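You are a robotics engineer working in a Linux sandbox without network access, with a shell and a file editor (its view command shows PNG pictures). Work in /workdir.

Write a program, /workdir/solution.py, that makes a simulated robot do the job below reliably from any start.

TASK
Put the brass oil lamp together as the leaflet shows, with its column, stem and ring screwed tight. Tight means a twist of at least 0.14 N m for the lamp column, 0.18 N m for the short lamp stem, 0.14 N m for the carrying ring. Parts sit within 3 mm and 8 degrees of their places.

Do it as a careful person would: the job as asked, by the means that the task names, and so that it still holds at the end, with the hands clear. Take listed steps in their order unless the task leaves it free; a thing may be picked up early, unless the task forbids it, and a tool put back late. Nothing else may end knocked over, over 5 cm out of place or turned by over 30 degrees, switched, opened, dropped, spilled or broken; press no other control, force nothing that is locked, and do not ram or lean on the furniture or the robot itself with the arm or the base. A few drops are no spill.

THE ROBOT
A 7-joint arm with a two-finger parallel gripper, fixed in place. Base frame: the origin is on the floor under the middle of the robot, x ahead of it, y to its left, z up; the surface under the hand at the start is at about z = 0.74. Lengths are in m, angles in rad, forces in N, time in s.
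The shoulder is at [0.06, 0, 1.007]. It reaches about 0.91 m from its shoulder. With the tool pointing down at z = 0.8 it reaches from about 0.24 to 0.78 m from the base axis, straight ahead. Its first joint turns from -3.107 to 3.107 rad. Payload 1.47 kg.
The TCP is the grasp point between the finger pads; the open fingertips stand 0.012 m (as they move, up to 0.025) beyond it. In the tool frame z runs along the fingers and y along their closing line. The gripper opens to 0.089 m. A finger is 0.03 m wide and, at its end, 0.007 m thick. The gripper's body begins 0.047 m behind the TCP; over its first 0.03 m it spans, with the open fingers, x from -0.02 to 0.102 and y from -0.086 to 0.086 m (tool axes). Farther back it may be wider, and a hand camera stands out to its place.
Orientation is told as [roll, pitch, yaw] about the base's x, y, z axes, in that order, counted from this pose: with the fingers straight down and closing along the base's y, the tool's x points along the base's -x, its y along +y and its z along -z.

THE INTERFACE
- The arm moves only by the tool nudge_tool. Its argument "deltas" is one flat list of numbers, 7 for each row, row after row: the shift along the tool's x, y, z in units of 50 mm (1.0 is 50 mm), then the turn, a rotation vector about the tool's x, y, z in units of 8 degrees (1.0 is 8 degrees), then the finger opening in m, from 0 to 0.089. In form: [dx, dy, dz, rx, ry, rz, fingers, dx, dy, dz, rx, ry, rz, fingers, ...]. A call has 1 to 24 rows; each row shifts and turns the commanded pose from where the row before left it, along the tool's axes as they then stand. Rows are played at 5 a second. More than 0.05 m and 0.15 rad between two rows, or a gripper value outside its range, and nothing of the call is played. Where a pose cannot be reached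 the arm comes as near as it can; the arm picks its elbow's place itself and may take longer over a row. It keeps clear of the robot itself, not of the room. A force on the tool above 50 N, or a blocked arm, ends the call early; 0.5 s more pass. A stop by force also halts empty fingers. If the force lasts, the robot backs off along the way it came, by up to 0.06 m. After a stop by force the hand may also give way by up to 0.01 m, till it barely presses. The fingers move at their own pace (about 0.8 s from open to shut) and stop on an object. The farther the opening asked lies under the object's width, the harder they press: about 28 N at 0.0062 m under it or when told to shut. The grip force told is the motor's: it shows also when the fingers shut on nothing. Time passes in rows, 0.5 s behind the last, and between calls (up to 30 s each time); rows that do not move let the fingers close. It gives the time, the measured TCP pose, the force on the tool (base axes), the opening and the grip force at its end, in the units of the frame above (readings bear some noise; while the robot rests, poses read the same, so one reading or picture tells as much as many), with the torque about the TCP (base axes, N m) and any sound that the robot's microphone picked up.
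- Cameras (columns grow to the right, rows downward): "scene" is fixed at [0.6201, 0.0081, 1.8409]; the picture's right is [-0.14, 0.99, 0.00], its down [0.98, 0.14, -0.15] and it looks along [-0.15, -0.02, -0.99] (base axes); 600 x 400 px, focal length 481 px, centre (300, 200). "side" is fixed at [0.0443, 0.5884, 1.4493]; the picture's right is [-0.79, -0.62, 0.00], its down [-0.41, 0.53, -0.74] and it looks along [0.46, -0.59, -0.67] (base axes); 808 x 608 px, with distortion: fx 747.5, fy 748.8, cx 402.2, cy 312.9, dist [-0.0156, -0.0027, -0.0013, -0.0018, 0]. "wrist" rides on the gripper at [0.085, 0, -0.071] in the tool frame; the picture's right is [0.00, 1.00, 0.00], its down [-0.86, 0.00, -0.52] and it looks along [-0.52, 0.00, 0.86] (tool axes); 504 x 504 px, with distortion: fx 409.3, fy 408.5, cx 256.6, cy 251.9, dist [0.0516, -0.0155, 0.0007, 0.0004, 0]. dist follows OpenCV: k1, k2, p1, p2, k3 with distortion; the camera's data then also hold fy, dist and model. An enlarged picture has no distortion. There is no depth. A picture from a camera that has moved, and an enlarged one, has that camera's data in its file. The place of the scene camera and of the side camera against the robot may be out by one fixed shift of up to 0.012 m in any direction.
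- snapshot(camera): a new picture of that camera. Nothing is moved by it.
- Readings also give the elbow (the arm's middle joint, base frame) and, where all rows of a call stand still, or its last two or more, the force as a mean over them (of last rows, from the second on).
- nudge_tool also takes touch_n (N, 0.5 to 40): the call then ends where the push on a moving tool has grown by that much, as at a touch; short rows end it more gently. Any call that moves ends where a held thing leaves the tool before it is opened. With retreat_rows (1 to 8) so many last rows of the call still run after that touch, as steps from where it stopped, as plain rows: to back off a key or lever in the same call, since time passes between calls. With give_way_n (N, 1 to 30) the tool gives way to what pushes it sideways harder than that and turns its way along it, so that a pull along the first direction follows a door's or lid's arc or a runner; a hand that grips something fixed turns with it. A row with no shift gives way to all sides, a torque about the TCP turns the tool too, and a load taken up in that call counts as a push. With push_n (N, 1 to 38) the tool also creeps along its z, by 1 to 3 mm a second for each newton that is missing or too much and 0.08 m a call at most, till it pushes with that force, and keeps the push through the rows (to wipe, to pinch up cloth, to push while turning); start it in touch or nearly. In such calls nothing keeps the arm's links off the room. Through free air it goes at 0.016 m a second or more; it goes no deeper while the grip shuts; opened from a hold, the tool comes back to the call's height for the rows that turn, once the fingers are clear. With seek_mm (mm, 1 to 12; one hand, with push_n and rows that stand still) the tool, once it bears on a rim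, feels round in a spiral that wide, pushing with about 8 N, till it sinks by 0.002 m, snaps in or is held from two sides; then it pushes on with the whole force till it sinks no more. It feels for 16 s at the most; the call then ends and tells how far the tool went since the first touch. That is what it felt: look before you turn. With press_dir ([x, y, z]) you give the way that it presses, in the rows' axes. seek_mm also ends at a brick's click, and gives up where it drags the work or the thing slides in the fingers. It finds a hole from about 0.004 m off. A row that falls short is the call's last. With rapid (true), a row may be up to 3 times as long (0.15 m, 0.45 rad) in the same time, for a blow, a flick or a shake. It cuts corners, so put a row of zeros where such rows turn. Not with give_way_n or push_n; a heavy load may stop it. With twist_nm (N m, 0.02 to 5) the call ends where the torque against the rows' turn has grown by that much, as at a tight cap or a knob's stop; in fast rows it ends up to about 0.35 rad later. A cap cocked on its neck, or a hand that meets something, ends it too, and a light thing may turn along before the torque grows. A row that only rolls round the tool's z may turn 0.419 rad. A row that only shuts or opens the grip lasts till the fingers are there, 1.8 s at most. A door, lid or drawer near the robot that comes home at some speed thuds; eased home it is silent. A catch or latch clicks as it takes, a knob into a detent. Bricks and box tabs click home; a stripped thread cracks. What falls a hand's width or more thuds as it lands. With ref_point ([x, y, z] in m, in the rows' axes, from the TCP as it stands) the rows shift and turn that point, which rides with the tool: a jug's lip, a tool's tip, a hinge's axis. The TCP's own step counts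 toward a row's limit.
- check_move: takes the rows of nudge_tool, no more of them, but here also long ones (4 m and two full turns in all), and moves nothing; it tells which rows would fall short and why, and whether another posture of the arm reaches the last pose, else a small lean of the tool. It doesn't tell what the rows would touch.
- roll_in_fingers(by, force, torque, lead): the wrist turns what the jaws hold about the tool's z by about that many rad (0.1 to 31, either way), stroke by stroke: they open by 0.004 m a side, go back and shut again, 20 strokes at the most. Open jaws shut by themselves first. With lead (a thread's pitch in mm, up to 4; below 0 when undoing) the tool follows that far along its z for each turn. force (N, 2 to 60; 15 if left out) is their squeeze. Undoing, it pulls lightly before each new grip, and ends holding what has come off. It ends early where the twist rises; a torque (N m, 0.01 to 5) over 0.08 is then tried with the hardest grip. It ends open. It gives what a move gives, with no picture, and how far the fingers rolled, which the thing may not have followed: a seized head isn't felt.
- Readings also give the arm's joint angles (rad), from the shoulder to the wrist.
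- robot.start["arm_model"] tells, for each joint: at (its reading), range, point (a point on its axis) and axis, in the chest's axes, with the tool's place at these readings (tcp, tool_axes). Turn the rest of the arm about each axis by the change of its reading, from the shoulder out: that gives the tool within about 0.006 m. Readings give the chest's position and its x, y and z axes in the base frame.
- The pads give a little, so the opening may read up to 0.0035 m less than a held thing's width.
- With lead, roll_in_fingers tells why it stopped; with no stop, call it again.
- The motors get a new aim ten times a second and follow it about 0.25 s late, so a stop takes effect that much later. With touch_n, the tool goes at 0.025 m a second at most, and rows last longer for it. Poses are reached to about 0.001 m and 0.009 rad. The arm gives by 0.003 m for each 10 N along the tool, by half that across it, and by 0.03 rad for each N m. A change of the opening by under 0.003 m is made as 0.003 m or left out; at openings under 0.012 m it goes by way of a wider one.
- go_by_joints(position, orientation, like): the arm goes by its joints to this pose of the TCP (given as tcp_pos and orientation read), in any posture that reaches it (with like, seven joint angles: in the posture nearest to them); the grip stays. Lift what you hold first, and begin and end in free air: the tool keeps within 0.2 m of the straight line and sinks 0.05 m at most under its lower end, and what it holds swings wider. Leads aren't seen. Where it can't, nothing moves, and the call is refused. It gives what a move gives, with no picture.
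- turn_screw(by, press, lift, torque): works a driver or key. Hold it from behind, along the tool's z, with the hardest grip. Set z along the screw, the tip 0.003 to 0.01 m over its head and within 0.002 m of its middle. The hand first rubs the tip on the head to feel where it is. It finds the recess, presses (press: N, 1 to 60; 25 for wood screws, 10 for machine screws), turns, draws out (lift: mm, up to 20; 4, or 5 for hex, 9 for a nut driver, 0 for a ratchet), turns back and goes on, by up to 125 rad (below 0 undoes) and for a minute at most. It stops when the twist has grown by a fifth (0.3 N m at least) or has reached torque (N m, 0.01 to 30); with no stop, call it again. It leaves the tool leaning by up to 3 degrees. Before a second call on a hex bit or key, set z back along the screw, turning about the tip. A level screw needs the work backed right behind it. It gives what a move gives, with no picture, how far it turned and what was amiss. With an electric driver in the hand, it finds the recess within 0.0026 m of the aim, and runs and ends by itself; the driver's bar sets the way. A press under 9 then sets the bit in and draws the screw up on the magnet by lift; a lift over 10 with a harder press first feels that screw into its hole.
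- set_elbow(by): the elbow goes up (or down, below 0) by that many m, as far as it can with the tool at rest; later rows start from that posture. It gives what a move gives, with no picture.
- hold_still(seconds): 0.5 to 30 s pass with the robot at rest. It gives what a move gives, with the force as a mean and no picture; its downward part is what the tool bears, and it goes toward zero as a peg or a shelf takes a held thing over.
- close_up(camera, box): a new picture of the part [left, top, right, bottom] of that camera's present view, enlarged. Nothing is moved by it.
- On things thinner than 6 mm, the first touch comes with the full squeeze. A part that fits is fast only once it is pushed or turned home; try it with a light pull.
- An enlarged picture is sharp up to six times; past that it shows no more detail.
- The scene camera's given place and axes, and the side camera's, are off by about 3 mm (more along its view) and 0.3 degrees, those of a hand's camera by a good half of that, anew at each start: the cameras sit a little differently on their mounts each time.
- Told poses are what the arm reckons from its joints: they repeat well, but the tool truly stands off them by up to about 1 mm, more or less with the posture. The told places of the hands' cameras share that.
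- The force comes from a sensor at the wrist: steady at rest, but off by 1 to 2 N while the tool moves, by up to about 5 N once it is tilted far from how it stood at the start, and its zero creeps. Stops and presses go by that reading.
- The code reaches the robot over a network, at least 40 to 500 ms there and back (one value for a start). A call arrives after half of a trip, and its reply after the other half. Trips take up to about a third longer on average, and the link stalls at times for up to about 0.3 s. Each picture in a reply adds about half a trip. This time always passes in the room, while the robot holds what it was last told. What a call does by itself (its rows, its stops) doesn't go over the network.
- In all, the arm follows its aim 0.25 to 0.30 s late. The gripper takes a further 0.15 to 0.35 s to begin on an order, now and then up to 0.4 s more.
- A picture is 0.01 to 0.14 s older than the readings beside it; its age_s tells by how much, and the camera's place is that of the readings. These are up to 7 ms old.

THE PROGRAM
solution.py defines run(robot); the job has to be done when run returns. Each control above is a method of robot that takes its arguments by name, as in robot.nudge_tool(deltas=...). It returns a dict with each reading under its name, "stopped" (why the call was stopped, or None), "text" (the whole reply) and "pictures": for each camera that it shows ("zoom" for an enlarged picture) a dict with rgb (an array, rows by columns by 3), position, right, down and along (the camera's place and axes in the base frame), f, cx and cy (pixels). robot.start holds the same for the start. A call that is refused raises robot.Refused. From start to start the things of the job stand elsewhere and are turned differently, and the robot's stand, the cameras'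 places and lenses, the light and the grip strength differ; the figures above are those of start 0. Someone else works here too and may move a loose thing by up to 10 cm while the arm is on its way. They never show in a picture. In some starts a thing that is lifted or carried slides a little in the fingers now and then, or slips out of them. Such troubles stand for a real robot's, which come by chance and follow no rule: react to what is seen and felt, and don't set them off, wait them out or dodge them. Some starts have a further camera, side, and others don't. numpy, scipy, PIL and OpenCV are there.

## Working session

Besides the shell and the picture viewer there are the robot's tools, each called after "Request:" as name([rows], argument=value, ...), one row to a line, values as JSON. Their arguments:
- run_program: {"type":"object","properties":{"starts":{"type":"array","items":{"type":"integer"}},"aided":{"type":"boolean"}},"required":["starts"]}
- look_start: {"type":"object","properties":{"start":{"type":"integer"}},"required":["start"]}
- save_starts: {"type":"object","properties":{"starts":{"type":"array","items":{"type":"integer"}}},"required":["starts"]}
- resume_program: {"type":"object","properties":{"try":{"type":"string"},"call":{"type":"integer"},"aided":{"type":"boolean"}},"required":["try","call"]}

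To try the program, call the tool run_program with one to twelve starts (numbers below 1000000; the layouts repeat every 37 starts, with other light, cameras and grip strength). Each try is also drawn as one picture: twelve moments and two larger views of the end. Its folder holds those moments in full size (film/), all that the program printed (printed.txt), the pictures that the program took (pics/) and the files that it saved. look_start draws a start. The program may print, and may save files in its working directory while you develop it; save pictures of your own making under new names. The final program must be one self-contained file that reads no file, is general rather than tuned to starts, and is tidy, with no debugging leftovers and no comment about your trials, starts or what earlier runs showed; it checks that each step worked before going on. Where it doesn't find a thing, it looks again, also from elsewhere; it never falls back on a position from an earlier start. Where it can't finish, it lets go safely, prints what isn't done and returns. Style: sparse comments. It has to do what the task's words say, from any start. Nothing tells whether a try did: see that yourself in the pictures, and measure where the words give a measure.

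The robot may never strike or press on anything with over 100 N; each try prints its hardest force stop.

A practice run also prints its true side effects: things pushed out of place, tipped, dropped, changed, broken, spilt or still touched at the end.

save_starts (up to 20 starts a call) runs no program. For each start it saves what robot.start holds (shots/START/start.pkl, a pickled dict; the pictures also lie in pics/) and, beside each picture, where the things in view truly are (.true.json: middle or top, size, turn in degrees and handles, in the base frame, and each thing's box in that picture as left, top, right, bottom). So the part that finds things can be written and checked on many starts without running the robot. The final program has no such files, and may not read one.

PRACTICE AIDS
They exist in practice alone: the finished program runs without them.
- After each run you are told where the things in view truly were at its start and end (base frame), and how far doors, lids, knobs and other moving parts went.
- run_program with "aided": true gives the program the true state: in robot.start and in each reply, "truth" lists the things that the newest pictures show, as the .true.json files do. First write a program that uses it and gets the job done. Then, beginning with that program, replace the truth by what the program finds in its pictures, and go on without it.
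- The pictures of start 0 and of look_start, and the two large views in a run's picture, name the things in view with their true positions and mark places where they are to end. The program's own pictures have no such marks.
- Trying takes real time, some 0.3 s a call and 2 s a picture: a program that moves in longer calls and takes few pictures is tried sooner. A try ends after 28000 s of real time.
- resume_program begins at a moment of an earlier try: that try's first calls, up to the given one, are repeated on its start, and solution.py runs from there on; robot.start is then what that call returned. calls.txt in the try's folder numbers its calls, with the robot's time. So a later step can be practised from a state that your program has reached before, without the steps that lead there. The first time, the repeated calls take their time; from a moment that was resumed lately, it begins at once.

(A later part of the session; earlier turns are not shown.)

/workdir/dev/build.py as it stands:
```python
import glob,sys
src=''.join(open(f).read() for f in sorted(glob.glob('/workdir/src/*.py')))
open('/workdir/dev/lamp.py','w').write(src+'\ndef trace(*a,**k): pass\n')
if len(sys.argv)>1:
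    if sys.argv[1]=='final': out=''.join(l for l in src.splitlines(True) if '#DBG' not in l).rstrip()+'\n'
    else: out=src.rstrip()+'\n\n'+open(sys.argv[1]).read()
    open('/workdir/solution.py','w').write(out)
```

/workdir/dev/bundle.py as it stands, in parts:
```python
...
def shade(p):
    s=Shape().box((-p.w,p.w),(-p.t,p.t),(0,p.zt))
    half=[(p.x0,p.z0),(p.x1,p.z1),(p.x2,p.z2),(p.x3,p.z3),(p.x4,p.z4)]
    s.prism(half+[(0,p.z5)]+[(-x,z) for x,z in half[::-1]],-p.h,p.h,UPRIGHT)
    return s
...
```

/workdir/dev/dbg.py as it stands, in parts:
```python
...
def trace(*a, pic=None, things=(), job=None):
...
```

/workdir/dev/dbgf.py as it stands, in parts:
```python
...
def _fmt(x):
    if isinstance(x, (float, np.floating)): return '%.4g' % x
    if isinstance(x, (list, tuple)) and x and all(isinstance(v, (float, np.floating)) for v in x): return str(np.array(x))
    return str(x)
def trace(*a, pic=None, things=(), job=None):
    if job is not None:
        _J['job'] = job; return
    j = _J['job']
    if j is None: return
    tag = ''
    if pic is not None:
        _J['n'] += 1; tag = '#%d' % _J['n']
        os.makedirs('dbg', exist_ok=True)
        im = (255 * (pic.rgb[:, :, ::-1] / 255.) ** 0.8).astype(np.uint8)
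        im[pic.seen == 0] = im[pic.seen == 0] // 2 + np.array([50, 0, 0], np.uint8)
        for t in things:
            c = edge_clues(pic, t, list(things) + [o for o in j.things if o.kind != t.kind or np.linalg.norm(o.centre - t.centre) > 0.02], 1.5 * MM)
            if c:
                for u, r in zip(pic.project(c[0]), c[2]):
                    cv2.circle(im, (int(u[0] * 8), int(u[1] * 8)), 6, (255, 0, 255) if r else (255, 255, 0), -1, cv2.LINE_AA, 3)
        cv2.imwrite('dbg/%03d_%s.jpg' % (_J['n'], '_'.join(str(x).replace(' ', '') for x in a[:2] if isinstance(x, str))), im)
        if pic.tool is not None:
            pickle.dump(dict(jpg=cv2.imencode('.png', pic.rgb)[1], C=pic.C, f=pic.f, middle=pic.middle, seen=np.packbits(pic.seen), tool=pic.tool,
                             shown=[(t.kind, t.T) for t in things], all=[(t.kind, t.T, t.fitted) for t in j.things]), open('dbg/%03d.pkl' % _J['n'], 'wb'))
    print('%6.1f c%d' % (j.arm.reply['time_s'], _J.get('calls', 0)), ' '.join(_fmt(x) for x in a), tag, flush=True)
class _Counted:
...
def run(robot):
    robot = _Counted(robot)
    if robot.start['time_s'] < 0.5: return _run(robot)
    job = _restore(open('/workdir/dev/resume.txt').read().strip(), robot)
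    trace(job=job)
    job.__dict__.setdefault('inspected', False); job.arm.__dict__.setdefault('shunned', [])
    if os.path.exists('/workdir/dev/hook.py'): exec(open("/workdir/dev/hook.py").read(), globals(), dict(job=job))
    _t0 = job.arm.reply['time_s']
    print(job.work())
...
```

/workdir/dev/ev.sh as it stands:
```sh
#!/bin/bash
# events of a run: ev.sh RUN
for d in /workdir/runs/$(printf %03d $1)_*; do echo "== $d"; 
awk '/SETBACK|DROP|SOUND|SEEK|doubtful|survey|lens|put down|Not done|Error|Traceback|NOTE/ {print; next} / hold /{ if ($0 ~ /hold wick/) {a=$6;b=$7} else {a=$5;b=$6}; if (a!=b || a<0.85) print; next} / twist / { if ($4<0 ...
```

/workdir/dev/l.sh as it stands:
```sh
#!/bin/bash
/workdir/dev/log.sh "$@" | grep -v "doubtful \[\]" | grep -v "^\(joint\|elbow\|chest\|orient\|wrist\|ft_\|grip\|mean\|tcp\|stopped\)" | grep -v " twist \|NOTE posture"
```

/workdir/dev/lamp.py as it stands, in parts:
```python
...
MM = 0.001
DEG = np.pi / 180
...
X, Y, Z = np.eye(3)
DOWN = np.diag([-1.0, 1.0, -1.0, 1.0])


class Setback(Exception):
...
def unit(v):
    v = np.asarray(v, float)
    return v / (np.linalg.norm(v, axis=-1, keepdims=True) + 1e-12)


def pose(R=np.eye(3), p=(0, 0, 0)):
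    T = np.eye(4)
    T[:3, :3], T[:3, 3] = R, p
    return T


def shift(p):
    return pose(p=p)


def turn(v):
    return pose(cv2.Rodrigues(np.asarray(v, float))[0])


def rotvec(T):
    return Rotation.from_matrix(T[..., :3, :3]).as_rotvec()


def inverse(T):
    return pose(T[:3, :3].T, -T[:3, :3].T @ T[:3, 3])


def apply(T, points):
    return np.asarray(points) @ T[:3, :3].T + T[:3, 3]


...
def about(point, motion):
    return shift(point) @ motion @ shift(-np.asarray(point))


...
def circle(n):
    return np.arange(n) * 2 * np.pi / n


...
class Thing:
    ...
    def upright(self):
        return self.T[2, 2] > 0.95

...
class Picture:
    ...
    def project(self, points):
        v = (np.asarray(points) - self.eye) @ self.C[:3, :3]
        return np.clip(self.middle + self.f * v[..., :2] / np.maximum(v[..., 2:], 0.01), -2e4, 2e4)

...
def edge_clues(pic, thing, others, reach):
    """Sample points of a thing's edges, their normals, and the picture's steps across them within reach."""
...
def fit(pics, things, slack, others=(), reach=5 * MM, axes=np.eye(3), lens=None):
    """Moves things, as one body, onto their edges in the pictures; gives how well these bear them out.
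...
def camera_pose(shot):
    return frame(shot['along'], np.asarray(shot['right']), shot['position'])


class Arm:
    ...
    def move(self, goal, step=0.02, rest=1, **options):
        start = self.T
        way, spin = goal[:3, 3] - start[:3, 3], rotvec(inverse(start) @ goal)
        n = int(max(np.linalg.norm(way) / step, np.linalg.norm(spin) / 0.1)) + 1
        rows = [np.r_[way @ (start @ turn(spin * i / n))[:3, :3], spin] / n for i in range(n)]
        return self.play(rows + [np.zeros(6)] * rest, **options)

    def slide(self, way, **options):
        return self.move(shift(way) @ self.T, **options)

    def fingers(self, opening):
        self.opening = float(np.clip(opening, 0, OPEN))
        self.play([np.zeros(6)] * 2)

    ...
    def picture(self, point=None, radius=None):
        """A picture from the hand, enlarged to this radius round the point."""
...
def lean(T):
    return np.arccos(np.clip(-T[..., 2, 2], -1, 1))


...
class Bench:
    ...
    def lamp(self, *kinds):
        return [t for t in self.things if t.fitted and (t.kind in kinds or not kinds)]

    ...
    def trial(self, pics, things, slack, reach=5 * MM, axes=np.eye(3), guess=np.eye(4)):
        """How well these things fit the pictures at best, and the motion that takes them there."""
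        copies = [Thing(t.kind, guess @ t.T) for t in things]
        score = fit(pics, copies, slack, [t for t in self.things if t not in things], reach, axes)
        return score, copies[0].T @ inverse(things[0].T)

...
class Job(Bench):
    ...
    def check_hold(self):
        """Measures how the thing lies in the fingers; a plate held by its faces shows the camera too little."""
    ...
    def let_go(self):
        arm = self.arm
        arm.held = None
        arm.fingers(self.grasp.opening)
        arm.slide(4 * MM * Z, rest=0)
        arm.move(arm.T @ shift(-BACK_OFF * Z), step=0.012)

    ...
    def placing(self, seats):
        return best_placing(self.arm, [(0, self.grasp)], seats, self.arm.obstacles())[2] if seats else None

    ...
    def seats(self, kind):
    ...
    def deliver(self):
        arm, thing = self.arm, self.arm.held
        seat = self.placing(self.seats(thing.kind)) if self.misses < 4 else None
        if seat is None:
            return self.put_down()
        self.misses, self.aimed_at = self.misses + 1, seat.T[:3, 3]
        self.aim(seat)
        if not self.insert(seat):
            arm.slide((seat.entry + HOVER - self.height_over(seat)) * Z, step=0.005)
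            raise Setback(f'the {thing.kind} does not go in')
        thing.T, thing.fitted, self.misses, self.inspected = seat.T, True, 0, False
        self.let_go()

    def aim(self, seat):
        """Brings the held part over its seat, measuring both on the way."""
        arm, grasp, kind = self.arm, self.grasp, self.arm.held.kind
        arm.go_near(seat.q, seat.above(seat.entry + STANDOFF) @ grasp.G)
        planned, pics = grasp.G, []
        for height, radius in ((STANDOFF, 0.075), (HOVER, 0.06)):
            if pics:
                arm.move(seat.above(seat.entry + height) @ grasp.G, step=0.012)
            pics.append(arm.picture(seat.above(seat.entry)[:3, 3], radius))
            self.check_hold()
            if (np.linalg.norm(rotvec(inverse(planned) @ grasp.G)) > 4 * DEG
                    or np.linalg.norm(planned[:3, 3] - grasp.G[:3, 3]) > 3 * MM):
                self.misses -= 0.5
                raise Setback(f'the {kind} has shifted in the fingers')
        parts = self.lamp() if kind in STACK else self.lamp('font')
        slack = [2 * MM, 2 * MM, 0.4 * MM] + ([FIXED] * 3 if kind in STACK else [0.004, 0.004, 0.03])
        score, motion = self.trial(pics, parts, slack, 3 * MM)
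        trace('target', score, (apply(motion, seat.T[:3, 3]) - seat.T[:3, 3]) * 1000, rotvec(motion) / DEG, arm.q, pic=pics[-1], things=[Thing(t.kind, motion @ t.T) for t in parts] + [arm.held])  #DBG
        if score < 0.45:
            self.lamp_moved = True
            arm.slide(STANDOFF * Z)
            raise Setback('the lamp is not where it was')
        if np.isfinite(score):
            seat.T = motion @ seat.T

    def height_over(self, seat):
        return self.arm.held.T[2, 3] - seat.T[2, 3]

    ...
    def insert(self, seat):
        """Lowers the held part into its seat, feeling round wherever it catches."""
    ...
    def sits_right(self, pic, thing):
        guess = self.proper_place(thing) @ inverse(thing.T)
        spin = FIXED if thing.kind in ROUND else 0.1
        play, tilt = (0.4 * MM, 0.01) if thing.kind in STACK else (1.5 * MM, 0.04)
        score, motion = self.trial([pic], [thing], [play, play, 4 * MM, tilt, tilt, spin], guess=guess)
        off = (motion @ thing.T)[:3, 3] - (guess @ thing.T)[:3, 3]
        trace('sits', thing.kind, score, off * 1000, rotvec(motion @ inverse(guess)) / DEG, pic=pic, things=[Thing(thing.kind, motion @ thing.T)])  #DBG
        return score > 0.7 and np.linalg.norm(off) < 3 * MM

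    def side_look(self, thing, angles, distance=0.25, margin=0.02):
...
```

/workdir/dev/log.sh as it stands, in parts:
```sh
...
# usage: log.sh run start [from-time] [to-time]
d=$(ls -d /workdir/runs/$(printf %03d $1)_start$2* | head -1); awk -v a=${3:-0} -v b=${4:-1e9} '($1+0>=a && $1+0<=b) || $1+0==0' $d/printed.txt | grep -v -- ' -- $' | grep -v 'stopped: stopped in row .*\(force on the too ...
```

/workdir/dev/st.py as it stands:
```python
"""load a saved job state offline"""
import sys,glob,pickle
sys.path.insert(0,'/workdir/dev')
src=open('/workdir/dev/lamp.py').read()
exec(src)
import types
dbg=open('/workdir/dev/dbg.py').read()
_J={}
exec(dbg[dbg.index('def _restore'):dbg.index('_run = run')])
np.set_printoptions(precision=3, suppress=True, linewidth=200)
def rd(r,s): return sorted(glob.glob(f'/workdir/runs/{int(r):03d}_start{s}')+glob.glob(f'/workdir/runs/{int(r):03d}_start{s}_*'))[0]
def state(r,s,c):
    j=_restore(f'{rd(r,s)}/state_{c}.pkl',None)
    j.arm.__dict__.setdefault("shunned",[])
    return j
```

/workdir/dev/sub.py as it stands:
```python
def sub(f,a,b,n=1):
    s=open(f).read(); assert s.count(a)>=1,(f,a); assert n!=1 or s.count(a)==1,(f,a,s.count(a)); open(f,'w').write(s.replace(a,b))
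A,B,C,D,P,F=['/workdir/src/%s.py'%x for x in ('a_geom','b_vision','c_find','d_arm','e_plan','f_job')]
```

View /workdir/runs/045_start0/film.png

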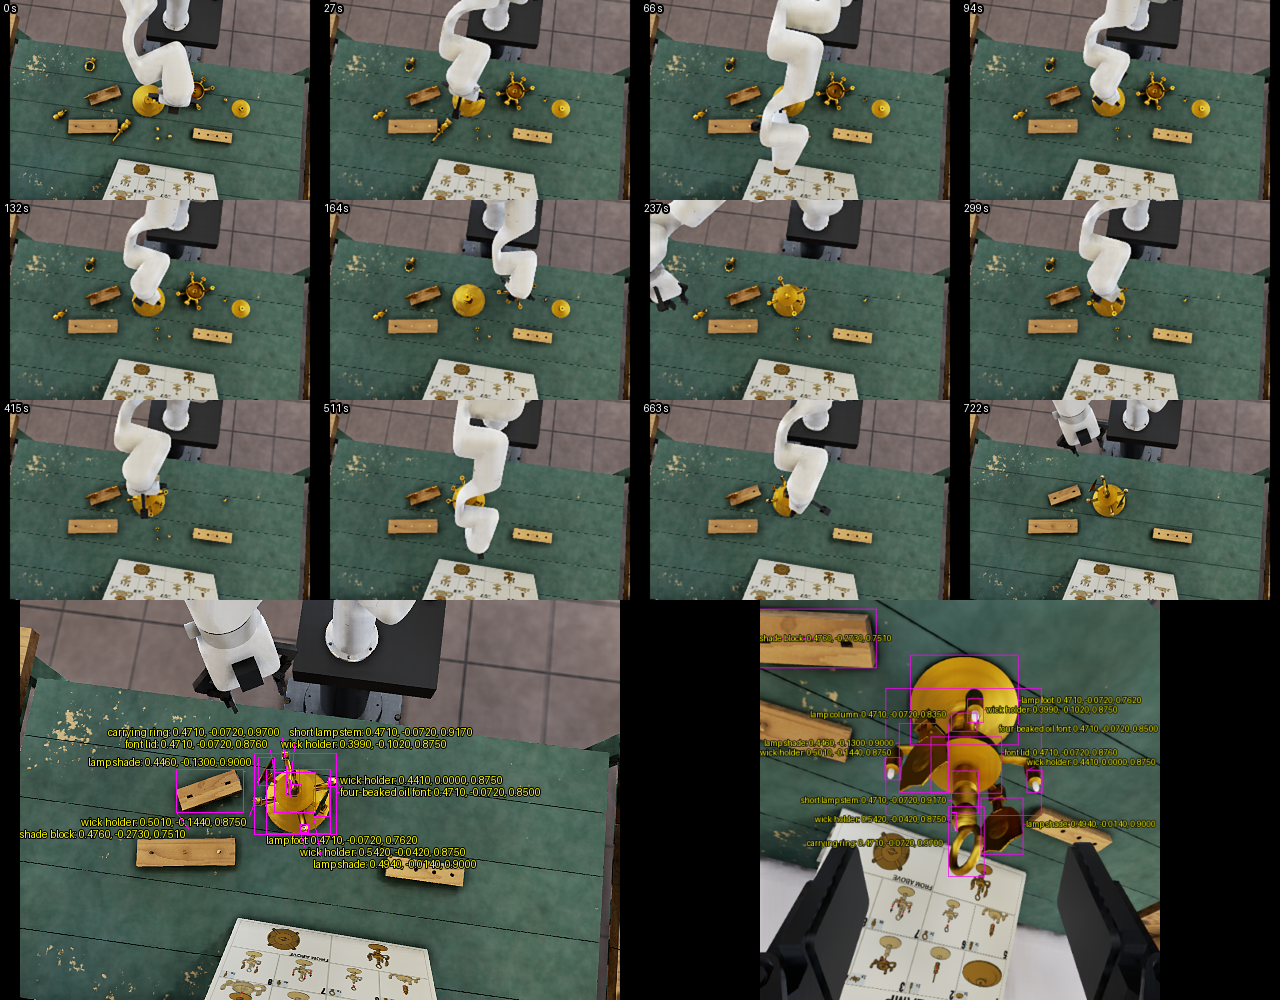

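```bash
cd /workdir && cat dev/log.sh; python3 - <<'E'
import sys; sys.path.insert(0,'/workdir/dev')
from sub import *
sub('/workdir/dev/dbg.py',"""' '.join(_fmt(x) for x in a), tag, flush=True)""","""' '.join(_fmt(x) for x in a), tag, file=open('trace.txt', 'a'), flush=True)
    if a and a[0] == 'SETBACK': print('%.0f' % j.arm.reply['time_s'], a[1], end='; ')""")
for f in ('ev.sh','log.sh'):
    s=open('/workdir/dev/'+f).read().replace('printed.txt','trace.txt'); open('/workdir/dev/'+f,'w').write(s)
E
for d in runs/04[345]_*; do cp $d/printed.txt $d/trace.txt; done
cat dev/dbg.py dev/faults2.py > dev/dbgf.py
cat > dev/hook.py <<'E'
def experiment(job):
    arm, thing, grasp = job.arm, job.arm.held, job.grasp
    font = job.lamp('font')[0]
    for off in (0, 0.8, -0.8, 0, 0.4, -0.4, 0.8, -0.8):
        seat = job.placing(job.seats('shade'))
        try: job.aim(seat)
        except Setback as e:
            seat = job.placing(job.seats('shade')); job.aim(seat)
        out = unit((seat.T[:3, 3] - font.T[:3, 3]) * [1, 1, 0])
        seat.T = shift(off * MM * out) @ seat.T
        ok = job.insert(seat)
        f, h = np.array(arm.reply['ft_force']), job.height_over(seat)
        arm.held = None
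        res = []
        def tilt():
            pic = arm.picture(thing.centre, 0.06); pic.cluttered = True
            best = max((job.trial([pic], [thing], [1 * MM, 1 * MM, 1 * MM, 0.04, 0.04, 0.02], 3 * MM, guess=about(seat.T[:3, 3], turn(a * DEG * np.cross(Z, out))) @ seat.T @ inverse(thing.T)) for a in (-4, 0, 4)), key=lambda r: r[0])
            thing.T = best[1] @ thing.T
            res.append('%.1f/%.1f/%.1f(%.2f)' % (thing.T[:3, 2] @ out / DEG, (thing.T - seat.T)[:3, 3] @ out * 1000, (thing.T - seat.T)[2, 3] * 1000, best[0]))
        tilt(); arm.fingers(grasp.opening); tilt(); arm.slide(4 * MM * Z); tilt(); arm.slide(0.05 * Z); tilt()
        print('off', off, ok, 'f %.1f %.1f h %.2f' % (f @ out, f[2], h * 1000), *res)
        arm.move(thing.T @ grasp.G, step=0.008); arm.fingers(0)
        arm.hold = inverse(arm.T) @ thing.T; arm.held, arm.held_width = thing, arm.width
        arm.slide(0.06 * Z, step=0.008); job.check_hold()
    job.work = lambda: None
experiment(job)
E
echo /workdir/runs/045_start0/state_488.pkl > dev/resume.txt; ls runs/045_start0/state_488.pkl; python3 dev/build.py dev/dbg.py
```

```text
#!/bin/bash
# usage: log.sh run start [from-time] [to-time]
d=$(ls -d /workdir/runs/$(printf %03d $1)_start$2* | head -1); awk -v a=${3:-0} -v b=${4:-1e9} '($1+0>=a && $1+0<=b) || $1+0==0' $d/printed.txt | grep -v -- ' -- $' | grep -v 'stopped: stopped in row .*\(force on the tool changed\|torque grew\)' | sed 's/  */ /g; s/\[ /[/g; s/ \]/]/g' | cut -c1-200
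runs/045_start0/state_488.pkl
```

Request:
resume_program(try="045_start0", call=488, aided=true)

```text
start 0: the program crashed; ended at 763 s after 63 calls; force stops 1, the hardest at 50 N; side effects: lamp shade2 is still touched; picture: runs/046_start0/film.png
truly, at the start (base frame, m): lamp foot middle [0.471, -0.073, 0.762], turned -82.0 degrees; four-beaked oil font middle [0.404, 0.13, 0.758], turned 153.0 degrees; wick holder middle [0.425, 0.27, 0.758], turned -57.0 degrees; wick holder middle [0.636, -0.009, 0.758], turned 161.0 degrees; wick holder middle [0.62, 0.044, 0.758], turned 42.0 degrees; wick holder middle [0.595, -0.015, 0.758], turned -99.0 degrees; font lid middle [0.452, 0.348, 0.75], turned -162.0 degrees; lamp shade middle [0.455, -0.234, 0.793], turned -62.0 degrees; lamp shade middle [0.497, -0.313, 0.793], turned -62.0 degrees; lamp column middle [0.629, -0.176, 0.755], turned 49.0 degrees; short lamp stem middle [0.588, -0.454, 0.754], turned -133.0 degrees; carrying ring middle [0.342, -0.364, 0.748], turned 68.0 degrees; wick block middle [0.59, 0.23, 0.749], turned -90.0 degrees; leaflet middle [0.849, 0.042, 0.873], turned -91.0 degrees; shade block middle [0.476, -0.273, 0.751], turned -62.0 degrees; peg board middle [0.621, -0.302, 0.751], turned -82.0 degrees
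truly, at the end (base frame, m): lamp foot middle [0.471, -0.072, 0.762], turned -83.0 degrees; four-beaked oil font middle [0.471, -0.072, 0.85], turned 71.0 degrees; wick holder middle [0.437, -0.001, 0.875], turned -107.0 degrees; wick holder middle [0.401, -0.106, 0.875], turned 74.0 degrees; wick holder middle [0.505, -0.143, 0.875], turned -25.0 degrees; wick holder middle [0.541, -0.039, 0.875], turned -105.0 degrees; font lid middle [0.471, -0.072, 0.876], turned 133.0 degrees; lamp shade middle [0.492, -0.012, 0.9], turned -19.0 degrees; lamp shade middle [0.451, -0.138, 0.958], turned 161.0 degrees; lamp column middle [0.471, -0.072, 0.835], turned 36.0 degrees; short lamp stem middle [0.471, -0.072, 0.917], turned 18.0 degrees; carrying ring middle [0.471, -0.072, 0.97], turned 177.0 degrees; shade block middle [0.476, -0.273, 0.751], turned -62.0 degrees; peg board middle [0.621, -0.302, 0.751], turned -82.0 degrees; wick block middle [0.59, 0.23, 0.749], turned -90.0 degrees
off 0 True f 0.1 0.3 h 0.50 -0.9/0.2/0.2(1.00) 0.1/0.1/0.6(0.99) -0.2/0.1/0.3(0.99) -0.1/0.2/0.1(1.00)
off 0.8 True f -0.2 0.6 h 0.74 -0.5/-0.3/0.4(0.98) -0.1/-0.2/1.1(0.97) -0.1/-0.2/0.7(0.99) -0.2/-0.3/0.4(0.99)
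off -0.8 True f 0.4 0.5 h 0.87 -0.3/1.1/1.4(0.98) 0.4/2.6/2.2(0.73) 4.3/0.8/-0.0(0.25) 4.0/0.7/-0.1(0.17)
Traceback (most recent call last):
  File "solution.py", line 2081, in run
    if os.path.exists('/workdir/dev/hook.py'): exec(open("/workdir/dev/hook.py").read(), globals(), dict(job=job))
                                               ~~~~^^^^^^^^^^^^^^^^^^^^^^^^^^^^^^^^^^^^^^^^^^^^^^^^^^^^^^^^^^^^^^^
  File "<string>", line 26, in <module>
  File "<string>", line 24, in experiment
  File "solution.py", line 1730, in check_hold
    raise Setback(f'the {thing.kind} is not seen in the fingers')
<run_path>.Setback: the shade is not seen in the fingers
```

```bash
cd /workdir && ls runs/046_start0/pics | tail -30 | tr '\n' ' '; cat runs/046_start0/trace.txt | cut -c1-200 | tail -22; python3 - <<'E'
import glob,cv2,numpy as np
fs=sorted(glob.glob('/workdir/runs/046_start0/pics/*zoom*.png'))[-7:-1]
ims=[cv2.resize(cv2.imread(f),(420,420)) for f in fs]
cv2.imwrite('/workdir/view/a.png',np.vstack([np.hstack(ims[:3]),np.hstack(ims[3:])]));print(fs)
E
```

```text
566_zoom.json 566_zoom.png 571_zoom.json 571_zoom.png 573_zoom.json 573_zoom.png 575_zoom.json 575_zoom.png 577_zoom.json 577_zoom.png 582_zoom.json 582_zoom.png 584_zoom.json 584_zoom.png 585_zoom.json 585_zoom.png 587_zoom.json 587_zoom.png 588_zoom.json 588_zoom.png 593_zoom.json 593_zoom.png 595_zoom.json 595_zoom.png 597_zoom.json 597_zoom.png 599_zoom.json 599_zoom.png 603_zoom.json 603_zoom.png  695.4 c491 hold shade 0.9813 0.9813 [-0.051  0.037  0.168] [-0.075  0.078  0.008] 0.0558 #82
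 697.0 c494 hold shade 0.9767 0.9767 [-0.038 -0.07   0.126] [ 0.074 -0.101 -0.147] 0.0558 #83
 697.0 c494 target 0.9204 [-1.124  0.753  0.467] [-0.271  0.212 -0.047] [-0.377 -0.202  0.047  2.267  0.     1.07   1.616] #84
 702.8 c497 sink False 4.097 [-0.1  0.  -0.7] [ 0.01 -0.01 -0.01] 
 704.6 c498 stopped: stopped in row 6: the force on the tool changed by as much as was asked; the commanded pos [-0.2  0.   0.3] [ 0.03 -0.01 -0.01] 
 704.6 c498 sink True 0.497 [-0.2  0.   0.3] [ 0.03 -0.01 -0.01] 
 715.8 c509 hold shade 0.9763 0.9763 [-0.334  0.066 -0.332] [0.251 0.203 0.026] 0.0558 #85
 716.8 c512 hold shade 0.9344 0.9344 [-0.016  0.015 -0.062] [-0.029 -0.393  0.014] 0.0558 #86
 718.4 c515 hold shade 0.9624 0.9624 [ 0.055  0.    -0.027] [ 0.058 -0.006 -0.024] 0.0558 #87
 718.4 c515 target 0.8561 [-1.304  1.244  0.02 ] [-0.083  0.235 -0.101] [-0.37  -0.201  0.045  2.265 -0.003  1.072  1.63 ] #88
 724.2 c518 sink False 4.144 [ 0.   0.9 -0.4] [ 0.14 -0.06 -0.01] 
 726.2 c519 stopped: stopped in row 7: the force on the tool changed by as much as was asked; the commanded pos [0.1 0.2 0.6] [ 0.1  -0.06 -0.01] 
 726.2 c519 sink True 0.7433 [0.1 0.2 0.6] [ 0.1  -0.06 -0.01] 
 737.5 c530 hold shade 0.9801 0.9801 [ 0.225  0.24  -0.565] [ 0.079 -0.116  0.011] 0.0551 #89
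 738.5 c533 hold shade 0.9361 0.9361 [ 0.147  0.057 -0.223] [-0.096 -0.046  0.076] 0.0551 #90
 740.2 c536 hold shade 0.9646 0.9646 [ 0.184 -0.043  0.007] [ 0.092  0.047 -0.026] 0.0551 #91
 740.2 c536 target 0.9211 [-1.16   0.694  0.503] [-0.29   0.244 -0.103] [-0.367 -0.19   0.042  2.255 -0.007  1.082  1.632] #92
 746.2 c539 sink False 2.465 [-0.3 -0.3 -0.3] [ 0.06 -0.05 -0.01] 
 747.7 c540 stopped: stopped in row 5: the force on the tool changed by as much as was asked; the commanded pos [-0.3 -0.3  0.5] [ 0.08 -0.02  0.  ] 
 747.7 c540 sink True 0.8655 [-0.3 -0.3  0.5] [ 0.08 -0.02  0.  ] 
 760.8 c549 stopped: stopped in row 1: the force on the tool passed its limit at 50 N (the readings are from af [-1.1 -0.1  4.2] [ 0.14 -0.09  0.12] 
 763.2 c551 hold shade 0.01137 0.102 [23.487  0.064  8.37 ] [-0.004 40.633  0.01 ] 0.0547 #93
['/workdir/runs/046_start0/pics/587_zoom.png', '/workdir/runs/046_start0/pics/588_zoom.png', '/workdir/runs/046_start0/pics/593_zoom.png', '/workdir/runs/046_start0/pics/595_zoom.png', '/workdir/runs/046_start0/pics/597_zoom.png', '/workdir/runs/046_start0/pics/599_zoom.png']
```

View /workdir/view/a.png

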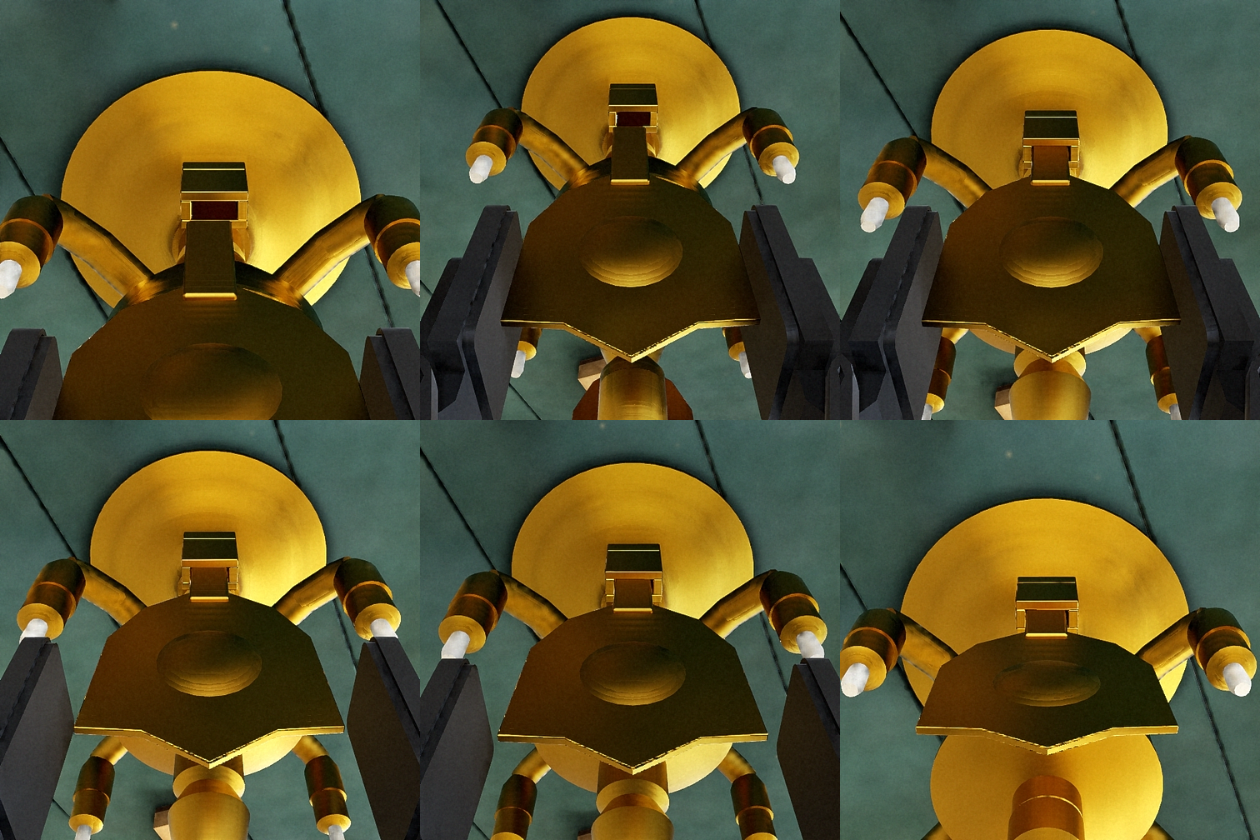

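```bash
cd /workdir && tail -14 runs/046_start0/calls.txt; grep -c . runs/046_start0/calls.txt; python3 - <<'E'
import glob,cv2,numpy as np
fs=sorted(glob.glob('/workdir/runs/046_start0/pics/*zoom*.png'))
a=[f for f in fs if any(k in f for k in ('552_','554_','556_','558_','560_','573_','575_','577_','603_'))]
print(a)
ims=[cv2.resize(cv2.imread(f),(480,480)) for f in (fs[-10],fs[-2],fs[-1])]
cv2.imwrite('/workdir/view/a.png',np.hstack(ims))
E
```

```text
538 743.0 s nudge_tool
539 746.2 s nudge_tool
540 747.7 s nudge_tool
541 747.8 s close_up
542 749.3 s nudge_tool
543 749.3 s close_up
544 750.5 s nudge_tool
545 750.6 s close_up
546 752.1 s nudge_tool
547 752.2 s close_up
548 756.2 s nudge_tool
549 760.8 s nudge_tool
550 763.2 s nudge_tool
551 763.2 s close_up
551
['/workdir/runs/046_start0/pics/552_zoom.png', '/workdir/runs/046_start0/pics/554_zoom.png', '/workdir/runs/046_start0/pics/556_zoom.png', '/workdir/runs/046_start0/pics/560_zoom.png', '/workdir/runs/046_start0/pics/573_zoom.png', '/workdir/runs/046_start0/pics/575_zoom.png', '/workdir/runs/046_start0/pics/577_zoom.png', '/workdir/runs/046_start0/pics/603_zoom.png']
```

View /workdir/view/a.png

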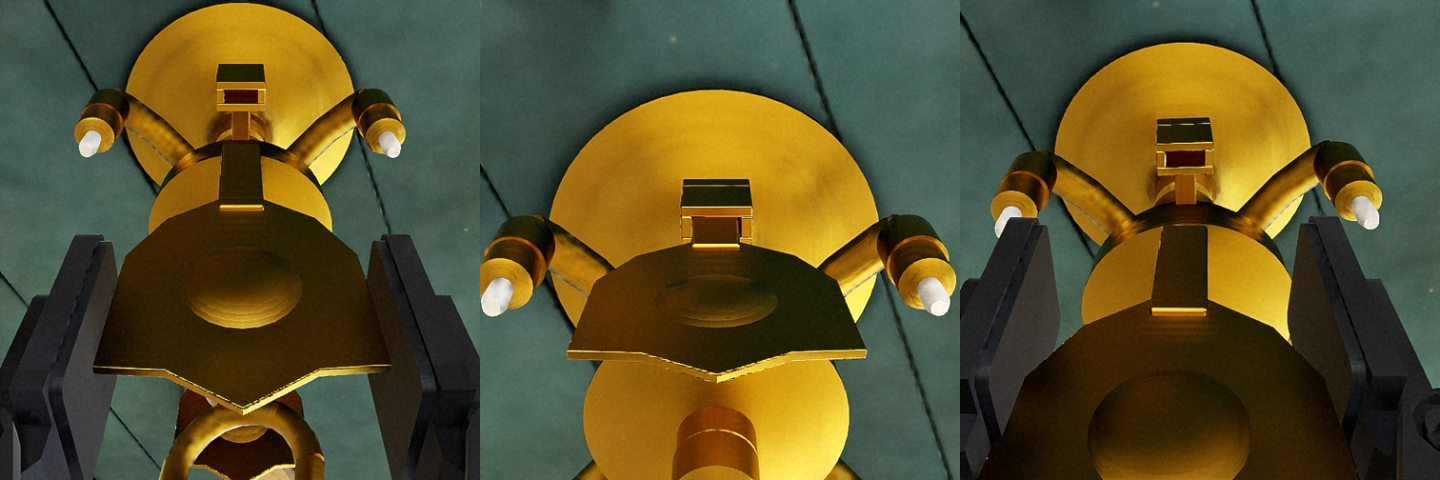

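```bash
cd /workdir/dev && cat > t10.py <<'E'
from st import *
import json
j=state(45,0,488)
d='/workdir/runs/046_start0/pics/'
def load(n):
    c=json.load(open(d+f'{n}_zoom.json')); rgb=cv2.imread(d+f'{n}_zoom.png')[:,:,::-1].copy()
    C=shift(-np.median(j.arm.offsets,0))@camera_pose(c)@j.arm.lens
    p=Picture(rgb,C,c['f'],c['cx'],c['cy']); p.cluttered=True; return p
font=j.lamp('font')[0]
seat=j.seats('shade')[0].T; out=unit((seat[:3,3]-font.T[:3,3])*[1,1,0])
ims=[]
for n in (577,593,595,597,599):
    p=load(n); res=[]
    for a in range(-12,13,2):
        t=Thing('shade',shift([-0.001,0.0007,0])@about(seat[:3,3]+0.008*Z,turn(a*DEG*np.cross(Z,out)))@seat)
        s=fit([p],[t],[0.001]*3+[0.03]*3,[],3*MM)
        res.append((round(s,2),round(t.T[:3,2]@out/DEG,1),np.round((t.T-seat)[:3,3]*1000,1).tolist(),t))
    b=max(res,key=lambda r:r[0]); print(n,b[:3],p.eye)
    im=p.rgb[:,:,::-1].copy(); c=edge_clues(p,b[3],[],1.5*MM)
    for u in p.project(c[0]): cv2.circle(im,(int(u[0]),int(u[1])),1,(255,0,255),-1)
    ims.append(cv2.resize(im,(400,400)))
cv2.imwrite('/workdir/view/a.png',np.hstack(ims))
E
python3 t10.py
```

```text
577 (np.float32(0.86), np.float64(-0.2), [-1.0, 0.6, 0.3]) [ 0.415 -0.211  1.062]
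593 (np.float32(0.86), np.float64(-0.9), [-0.8, 1.1, -0.0]) [ 0.416 -0.209  1.008]
595 (np.float32(0.86), np.float64(2.6), [-0.6, 1.2, 0.8]) [ 0.416 -0.209  1.008]
597 (np.float32(0.86), np.float64(2.5), [-0.4, 1.2, 0.8]) [ 0.416 -0.209  1.012]
599 (np.float32(0.96), np.float64(2.7), [-0.9, 1.2, 0.5]) [ 0.416 -0.209  1.062]
```

View /workdir/view/a.png

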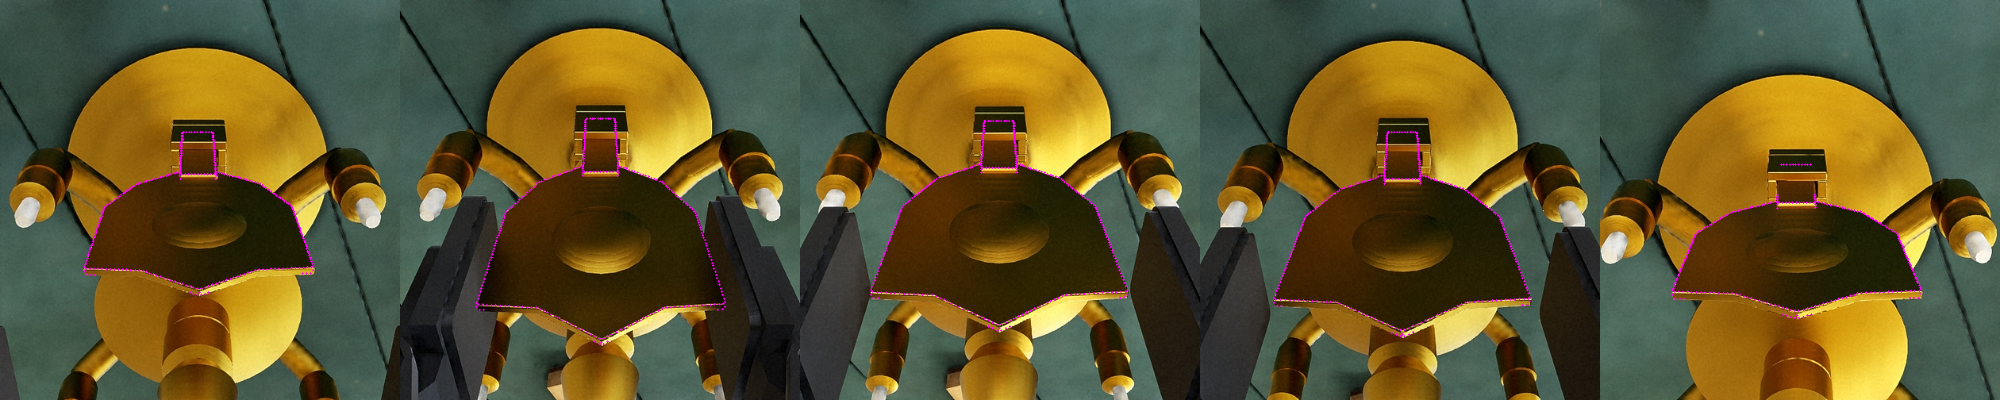

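```bash
cd /workdir/dev && python3 - <<'E'
from sub import *
sub(A,'''def inverse(T):
    return pose(T[:3, :3].T, -T[:3, :3].T @ T[:3, 3])


''','')
sub(A,'''DOWN = np.diag([-1.0, 1.0, -1.0, 1.0])
''','''DOWN = np.diag([-1.0, 1.0, -1.0, 1.0])
inverse = np.linalg.inv
''')
sub(F,"""        thing.T, thing.fitted, self.misses, self.inspected = seat.T, True, 0, False
        self.let_go()
""","""        thing.T, thing.fitted, self.misses, self.inspected = seat.T, True, 0, False
        if thing.kind == 'shade' and self.grasp.width > 3 * MM:
            self.stand_up(thing)
        self.let_go()

    def stand_up(self, shade):
        \"\"\"A shade may tip against the wall of its slot as the fingers open; they then take it and set it upright.\"\"\"
        arm, start, axis = self.arm, self.arm.T, shade.T[:3, 0]

        def tipped(angle):
            return about(apply(shade.T, 4 * MM * Z), turn(angle * axis))

        arm.held = None
        for again in range(4):
            arm.fingers(self.grasp.opening)
            pic = arm.picture(shade.centre, 0.06)
            pic.cluttered = True
            fits = [self.trial([pic], [shade], [MM] * 3 + [0.03] * 3, 3 * MM, guess=tipped(a * DEG)) for a in (0, -3, 3)]
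            score, motion = max(fits, key=lambda result: np.nan_to_num(result[0]))
            tilt = rotvec(motion) @ axis
            trace('NOTE tipped', score, tilt / DEG, pic=pic, things=[Thing('shade', motion @ shade.T)])  #DBG
            if not (score > 0.8 and 1.7 * DEG < abs(tilt) < 7 * DEG):
                return
            if again:
                arm.move(start, step=0.003)
            arm.fingers(0)
            arm.move(tipped(-tilt) @ arm.T, step=0.002, touch_n=5)
""")
sub(F,"""        return score > 0.7 and np.linalg.norm(off) < 3 * MM
""","""        leans = thing.kind == 'shade' and lean(motion @ thing.T @ DOWN) > 2.4 * DEG
        return score > 0.7 and np.linalg.norm(off) < 3 * MM and not leans
""")
E
cat > hook.py <<'E'
def experiment(job):
    arm, thing, grasp = job.arm, job.arm.held, job.grasp
    font = job.lamp('font')[0]
    for off in (-0.8, 0, 0.8, 0, 1.2, -0.4, 0.4, -1.2, 0, 0.8):
        seat = job.placing(job.seats('shade'))
        try: job.aim(seat)
        except Setback as e:
            seat = job.placing(job.seats('shade')); job.aim(seat)
        out = unit((seat.T[:3, 3] - font.T[:3, 3]) * [1, 1, 0])
        seat.T = shift(off * MM * out) @ seat.T
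        ok = job.insert(seat)
        trace('NOTE off', off, ok, 'sign', np.cross(seat.T[:3, 0], Z) @ out)
        thing.T = seat.T
        job.stand_up(thing)
        arm.fingers(grasp.opening)
        if arm.move(thing.T @ grasp.G, step=0.003, touch_n=5): break
        arm.fingers(0)
        arm.hold = inverse(arm.T) @ thing.T; arm.held, arm.held_width = thing, arm.width
        arm.slide(0.06 * Z, step=0.008); job.check_hold()
experiment(job)
E
cd ..; python3 dev/build.py dev/dbg.py
```

```text
(no output)
```

Request:
resume_program(try="045_start0", call=488, aided=true)

```text
start 0: the program ran to its end; ended at 966 s after 244 calls; force stops 0; side effects: none; picture: runs/047_start0/film.png
truly, at the start (base frame, m): lamp foot middle [0.471, -0.073, 0.762], turned -82.0 degrees; four-beaked oil font middle [0.404, 0.13, 0.758], turned 153.0 degrees; wick holder middle [0.425, 0.27, 0.758], turned -57.0 degrees; wick holder middle [0.636, -0.009, 0.758], turned 161.0 degrees; wick holder middle [0.62, 0.044, 0.758], turned 42.0 degrees; wick holder middle [0.595, -0.015, 0.758], turned -99.0 degrees; font lid middle [0.452, 0.348, 0.75], turned -162.0 degrees; lamp shade middle [0.455, -0.234, 0.793], turned -62.0 degrees; lamp shade middle [0.497, -0.313, 0.793], turned -62.0 degrees; lamp column middle [0.629, -0.176, 0.755], turned 49.0 degrees; short lamp stem middle [0.588, -0.454, 0.754], turned -133.0 degrees; carrying ring middle [0.342, -0.364, 0.748], turned 68.0 degrees; wick block middle [0.59, 0.23, 0.749], turned -90.0 degrees; leaflet middle [0.849, 0.042, 0.873], turned -91.0 degrees; shade block middle [0.476, -0.273, 0.751], turned -62.0 degrees; peg board middle [0.621, -0.302, 0.751], turned -82.0 degrees
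truly, at the end (base frame, m): lamp foot middle [0.471, -0.072, 0.762], turned -83.0 degrees; four-beaked oil font middle [0.471, -0.072, 0.85], turned 67.0 degrees; wick holder middle [0.442, 0.001, 0.875], turned -110.0 degrees; wick holder middle [0.399, -0.101, 0.875], turned 70.0 degrees; wick holder middle [0.5, -0.145, 0.875], turned -31.0 degrees; wick holder middle [0.543, -0.043, 0.875], turned -108.0 degrees; font lid middle [0.471, -0.072, 0.876], turned 129.0 degrees; lamp shade middle [0.497, -0.011, 0.9], turned -23.0 degrees; lamp shade middle [0.444, -0.133, 0.9], turned 157.0 degrees; lamp column middle [0.471, -0.072, 0.835], turned 33.0 degrees; short lamp stem middle [0.471, -0.072, 0.917], turned 15.0 degrees; carrying ring middle [0.471, -0.072, 0.969], turned 174.0 degrees; shade block middle [0.476, -0.273, 0.751], turned -62.0 degrees
926 the shade does not sit in its place; None
```

```bash
cd /workdir && dev/l.sh 47 0 | grep -v "hold\|target\|sink\|turned\|track\|wick" | cut -c1-150
```

```text
 704.6 c498 NOTE off -0.8 True sign 0.9998 
 706.0 c500 NOTE tipped 0.9898 0.4372 #85
 723.1 c515 NOTE off 0 True sign 0.9998 
 724.7 c517 NOTE tipped 0.9892 -3.842 #90
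 730.0 c521 NOTE tipped 0.9784 0.1343 #91
 746.8 c536 NOTE off 0.8 True sign 0.9998 
 748.1 c538 NOTE tipped 0.9903 -0.1448 #96
 765.3 c553 NOTE off 0 True sign 0.9998 
 766.7 c555 NOTE tipped 0.9927 -0.3031 #101
 783.4 c570 NOTE off 1.2 True sign 0.9998 
 784.8 c572 NOTE tipped 0.9907 -3.822 #106
 790.2 c576 NOTE tipped 0.9731 0.308 #107
 807.4 c591 NOTE off -0.4 True sign 0.9998 
 808.9 c593 NOTE tipped 0.9848 0.4808 #112
 825.9 c608 NOTE off 0.4 True sign 0.9998 
 827.3 c610 NOTE tipped 0.9954 0.1531 #117
 844.2 c625 NOTE off -1.2 True sign 0.9998 
 845.6 c627 NOTE tipped 0.9875 -0.05989 #122
 862.7 c642 NOTE off 0 True sign 0.9998 
 864.1 c644 NOTE tipped 0.9764 0.6128 #127
 881.3 c659 NOTE off 0.8 True sign 0.9999 
 882.6 c661 NOTE tipped 0.9793 0.9964 #132
 901.0 c678 NOTE tipped 0.9893 -0.3535 #137
 906.2 c684 sits shade 0.9841 [1.361 -0.897 -0.276] [0.286 0.199 0.909] #138
 911.7 c687 sits shade 0.8952 [1.243 -1.138 0.625] [0.001 -0.26 0.826] #139
 911.7 c687 sits shade 0.9544 [-0.235 0.445 1.011] [3.461 -1.11 -0.282] #140
 911.7 c687 sits ring 0.9165 [-0.018 0.306 0.945] [0.113 0.219 0.057] #141
 918.9 c691 sits shade 0.9744 [2.406 1.124 -1.87] [3.341 -1.375 -0.277] #146
 918.9 c691 NOTE inspect ['shade'] 
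 922.0 c694 sits shade 0.9692 [0.976 0.053 0.277] [3.333 -1.653 -0.151] #147
 925.9 c697 sits shade 0.9697 [0.627 -0.056 0.989] [3.306 -1.531 0.253] #148
 925.9 c697 NOTE astray shade 0.9726 [0.001 0. 0.001] [3.481 -1.538 -0.05] #149
 925.9 c697 SETBACK the shade does not sit in its place 
 928.8 c700 locate shade 0.9622 [0.495 -0.015 0.9] 4.034 #150
 928.8 c700 plan shade 0.2691 0 
 931.9 c703 pick shade 0.989 [0.233 0.377 0.386] lean 4.059 [0. 0.014] 0.056 [-0.096 -0.155 0.016 2.157 0.079 1.115 -1.281] #151
 937.6 c706 shut 0.0558 27.3 [-0.8 -0.5 0.] [-0.78 -0.92 -0.348] 
 952.0 c720 NOTE tipped 0.9816 -0.01464 #156
 957.3 c726 sits shade 0.9649 [-0.714 0.589 0.076] [0.02 0.151 -0.098] #157
 959.6 c729 sits shade 0.9085 [0.686 -0.993 0.444] [0.018 0.058 0.83] #158
 959.6 c729 sits shade 0.9537 [-0.638 1.055 -1.344] [0.092 0.811 -0.23] #159
 959.6 c729 sits ring 0.9388 [0.006 0.151 0.55] [-0.009 0.226 -0.324] #160
 966.0 c732 NOTE inspect [] 
```

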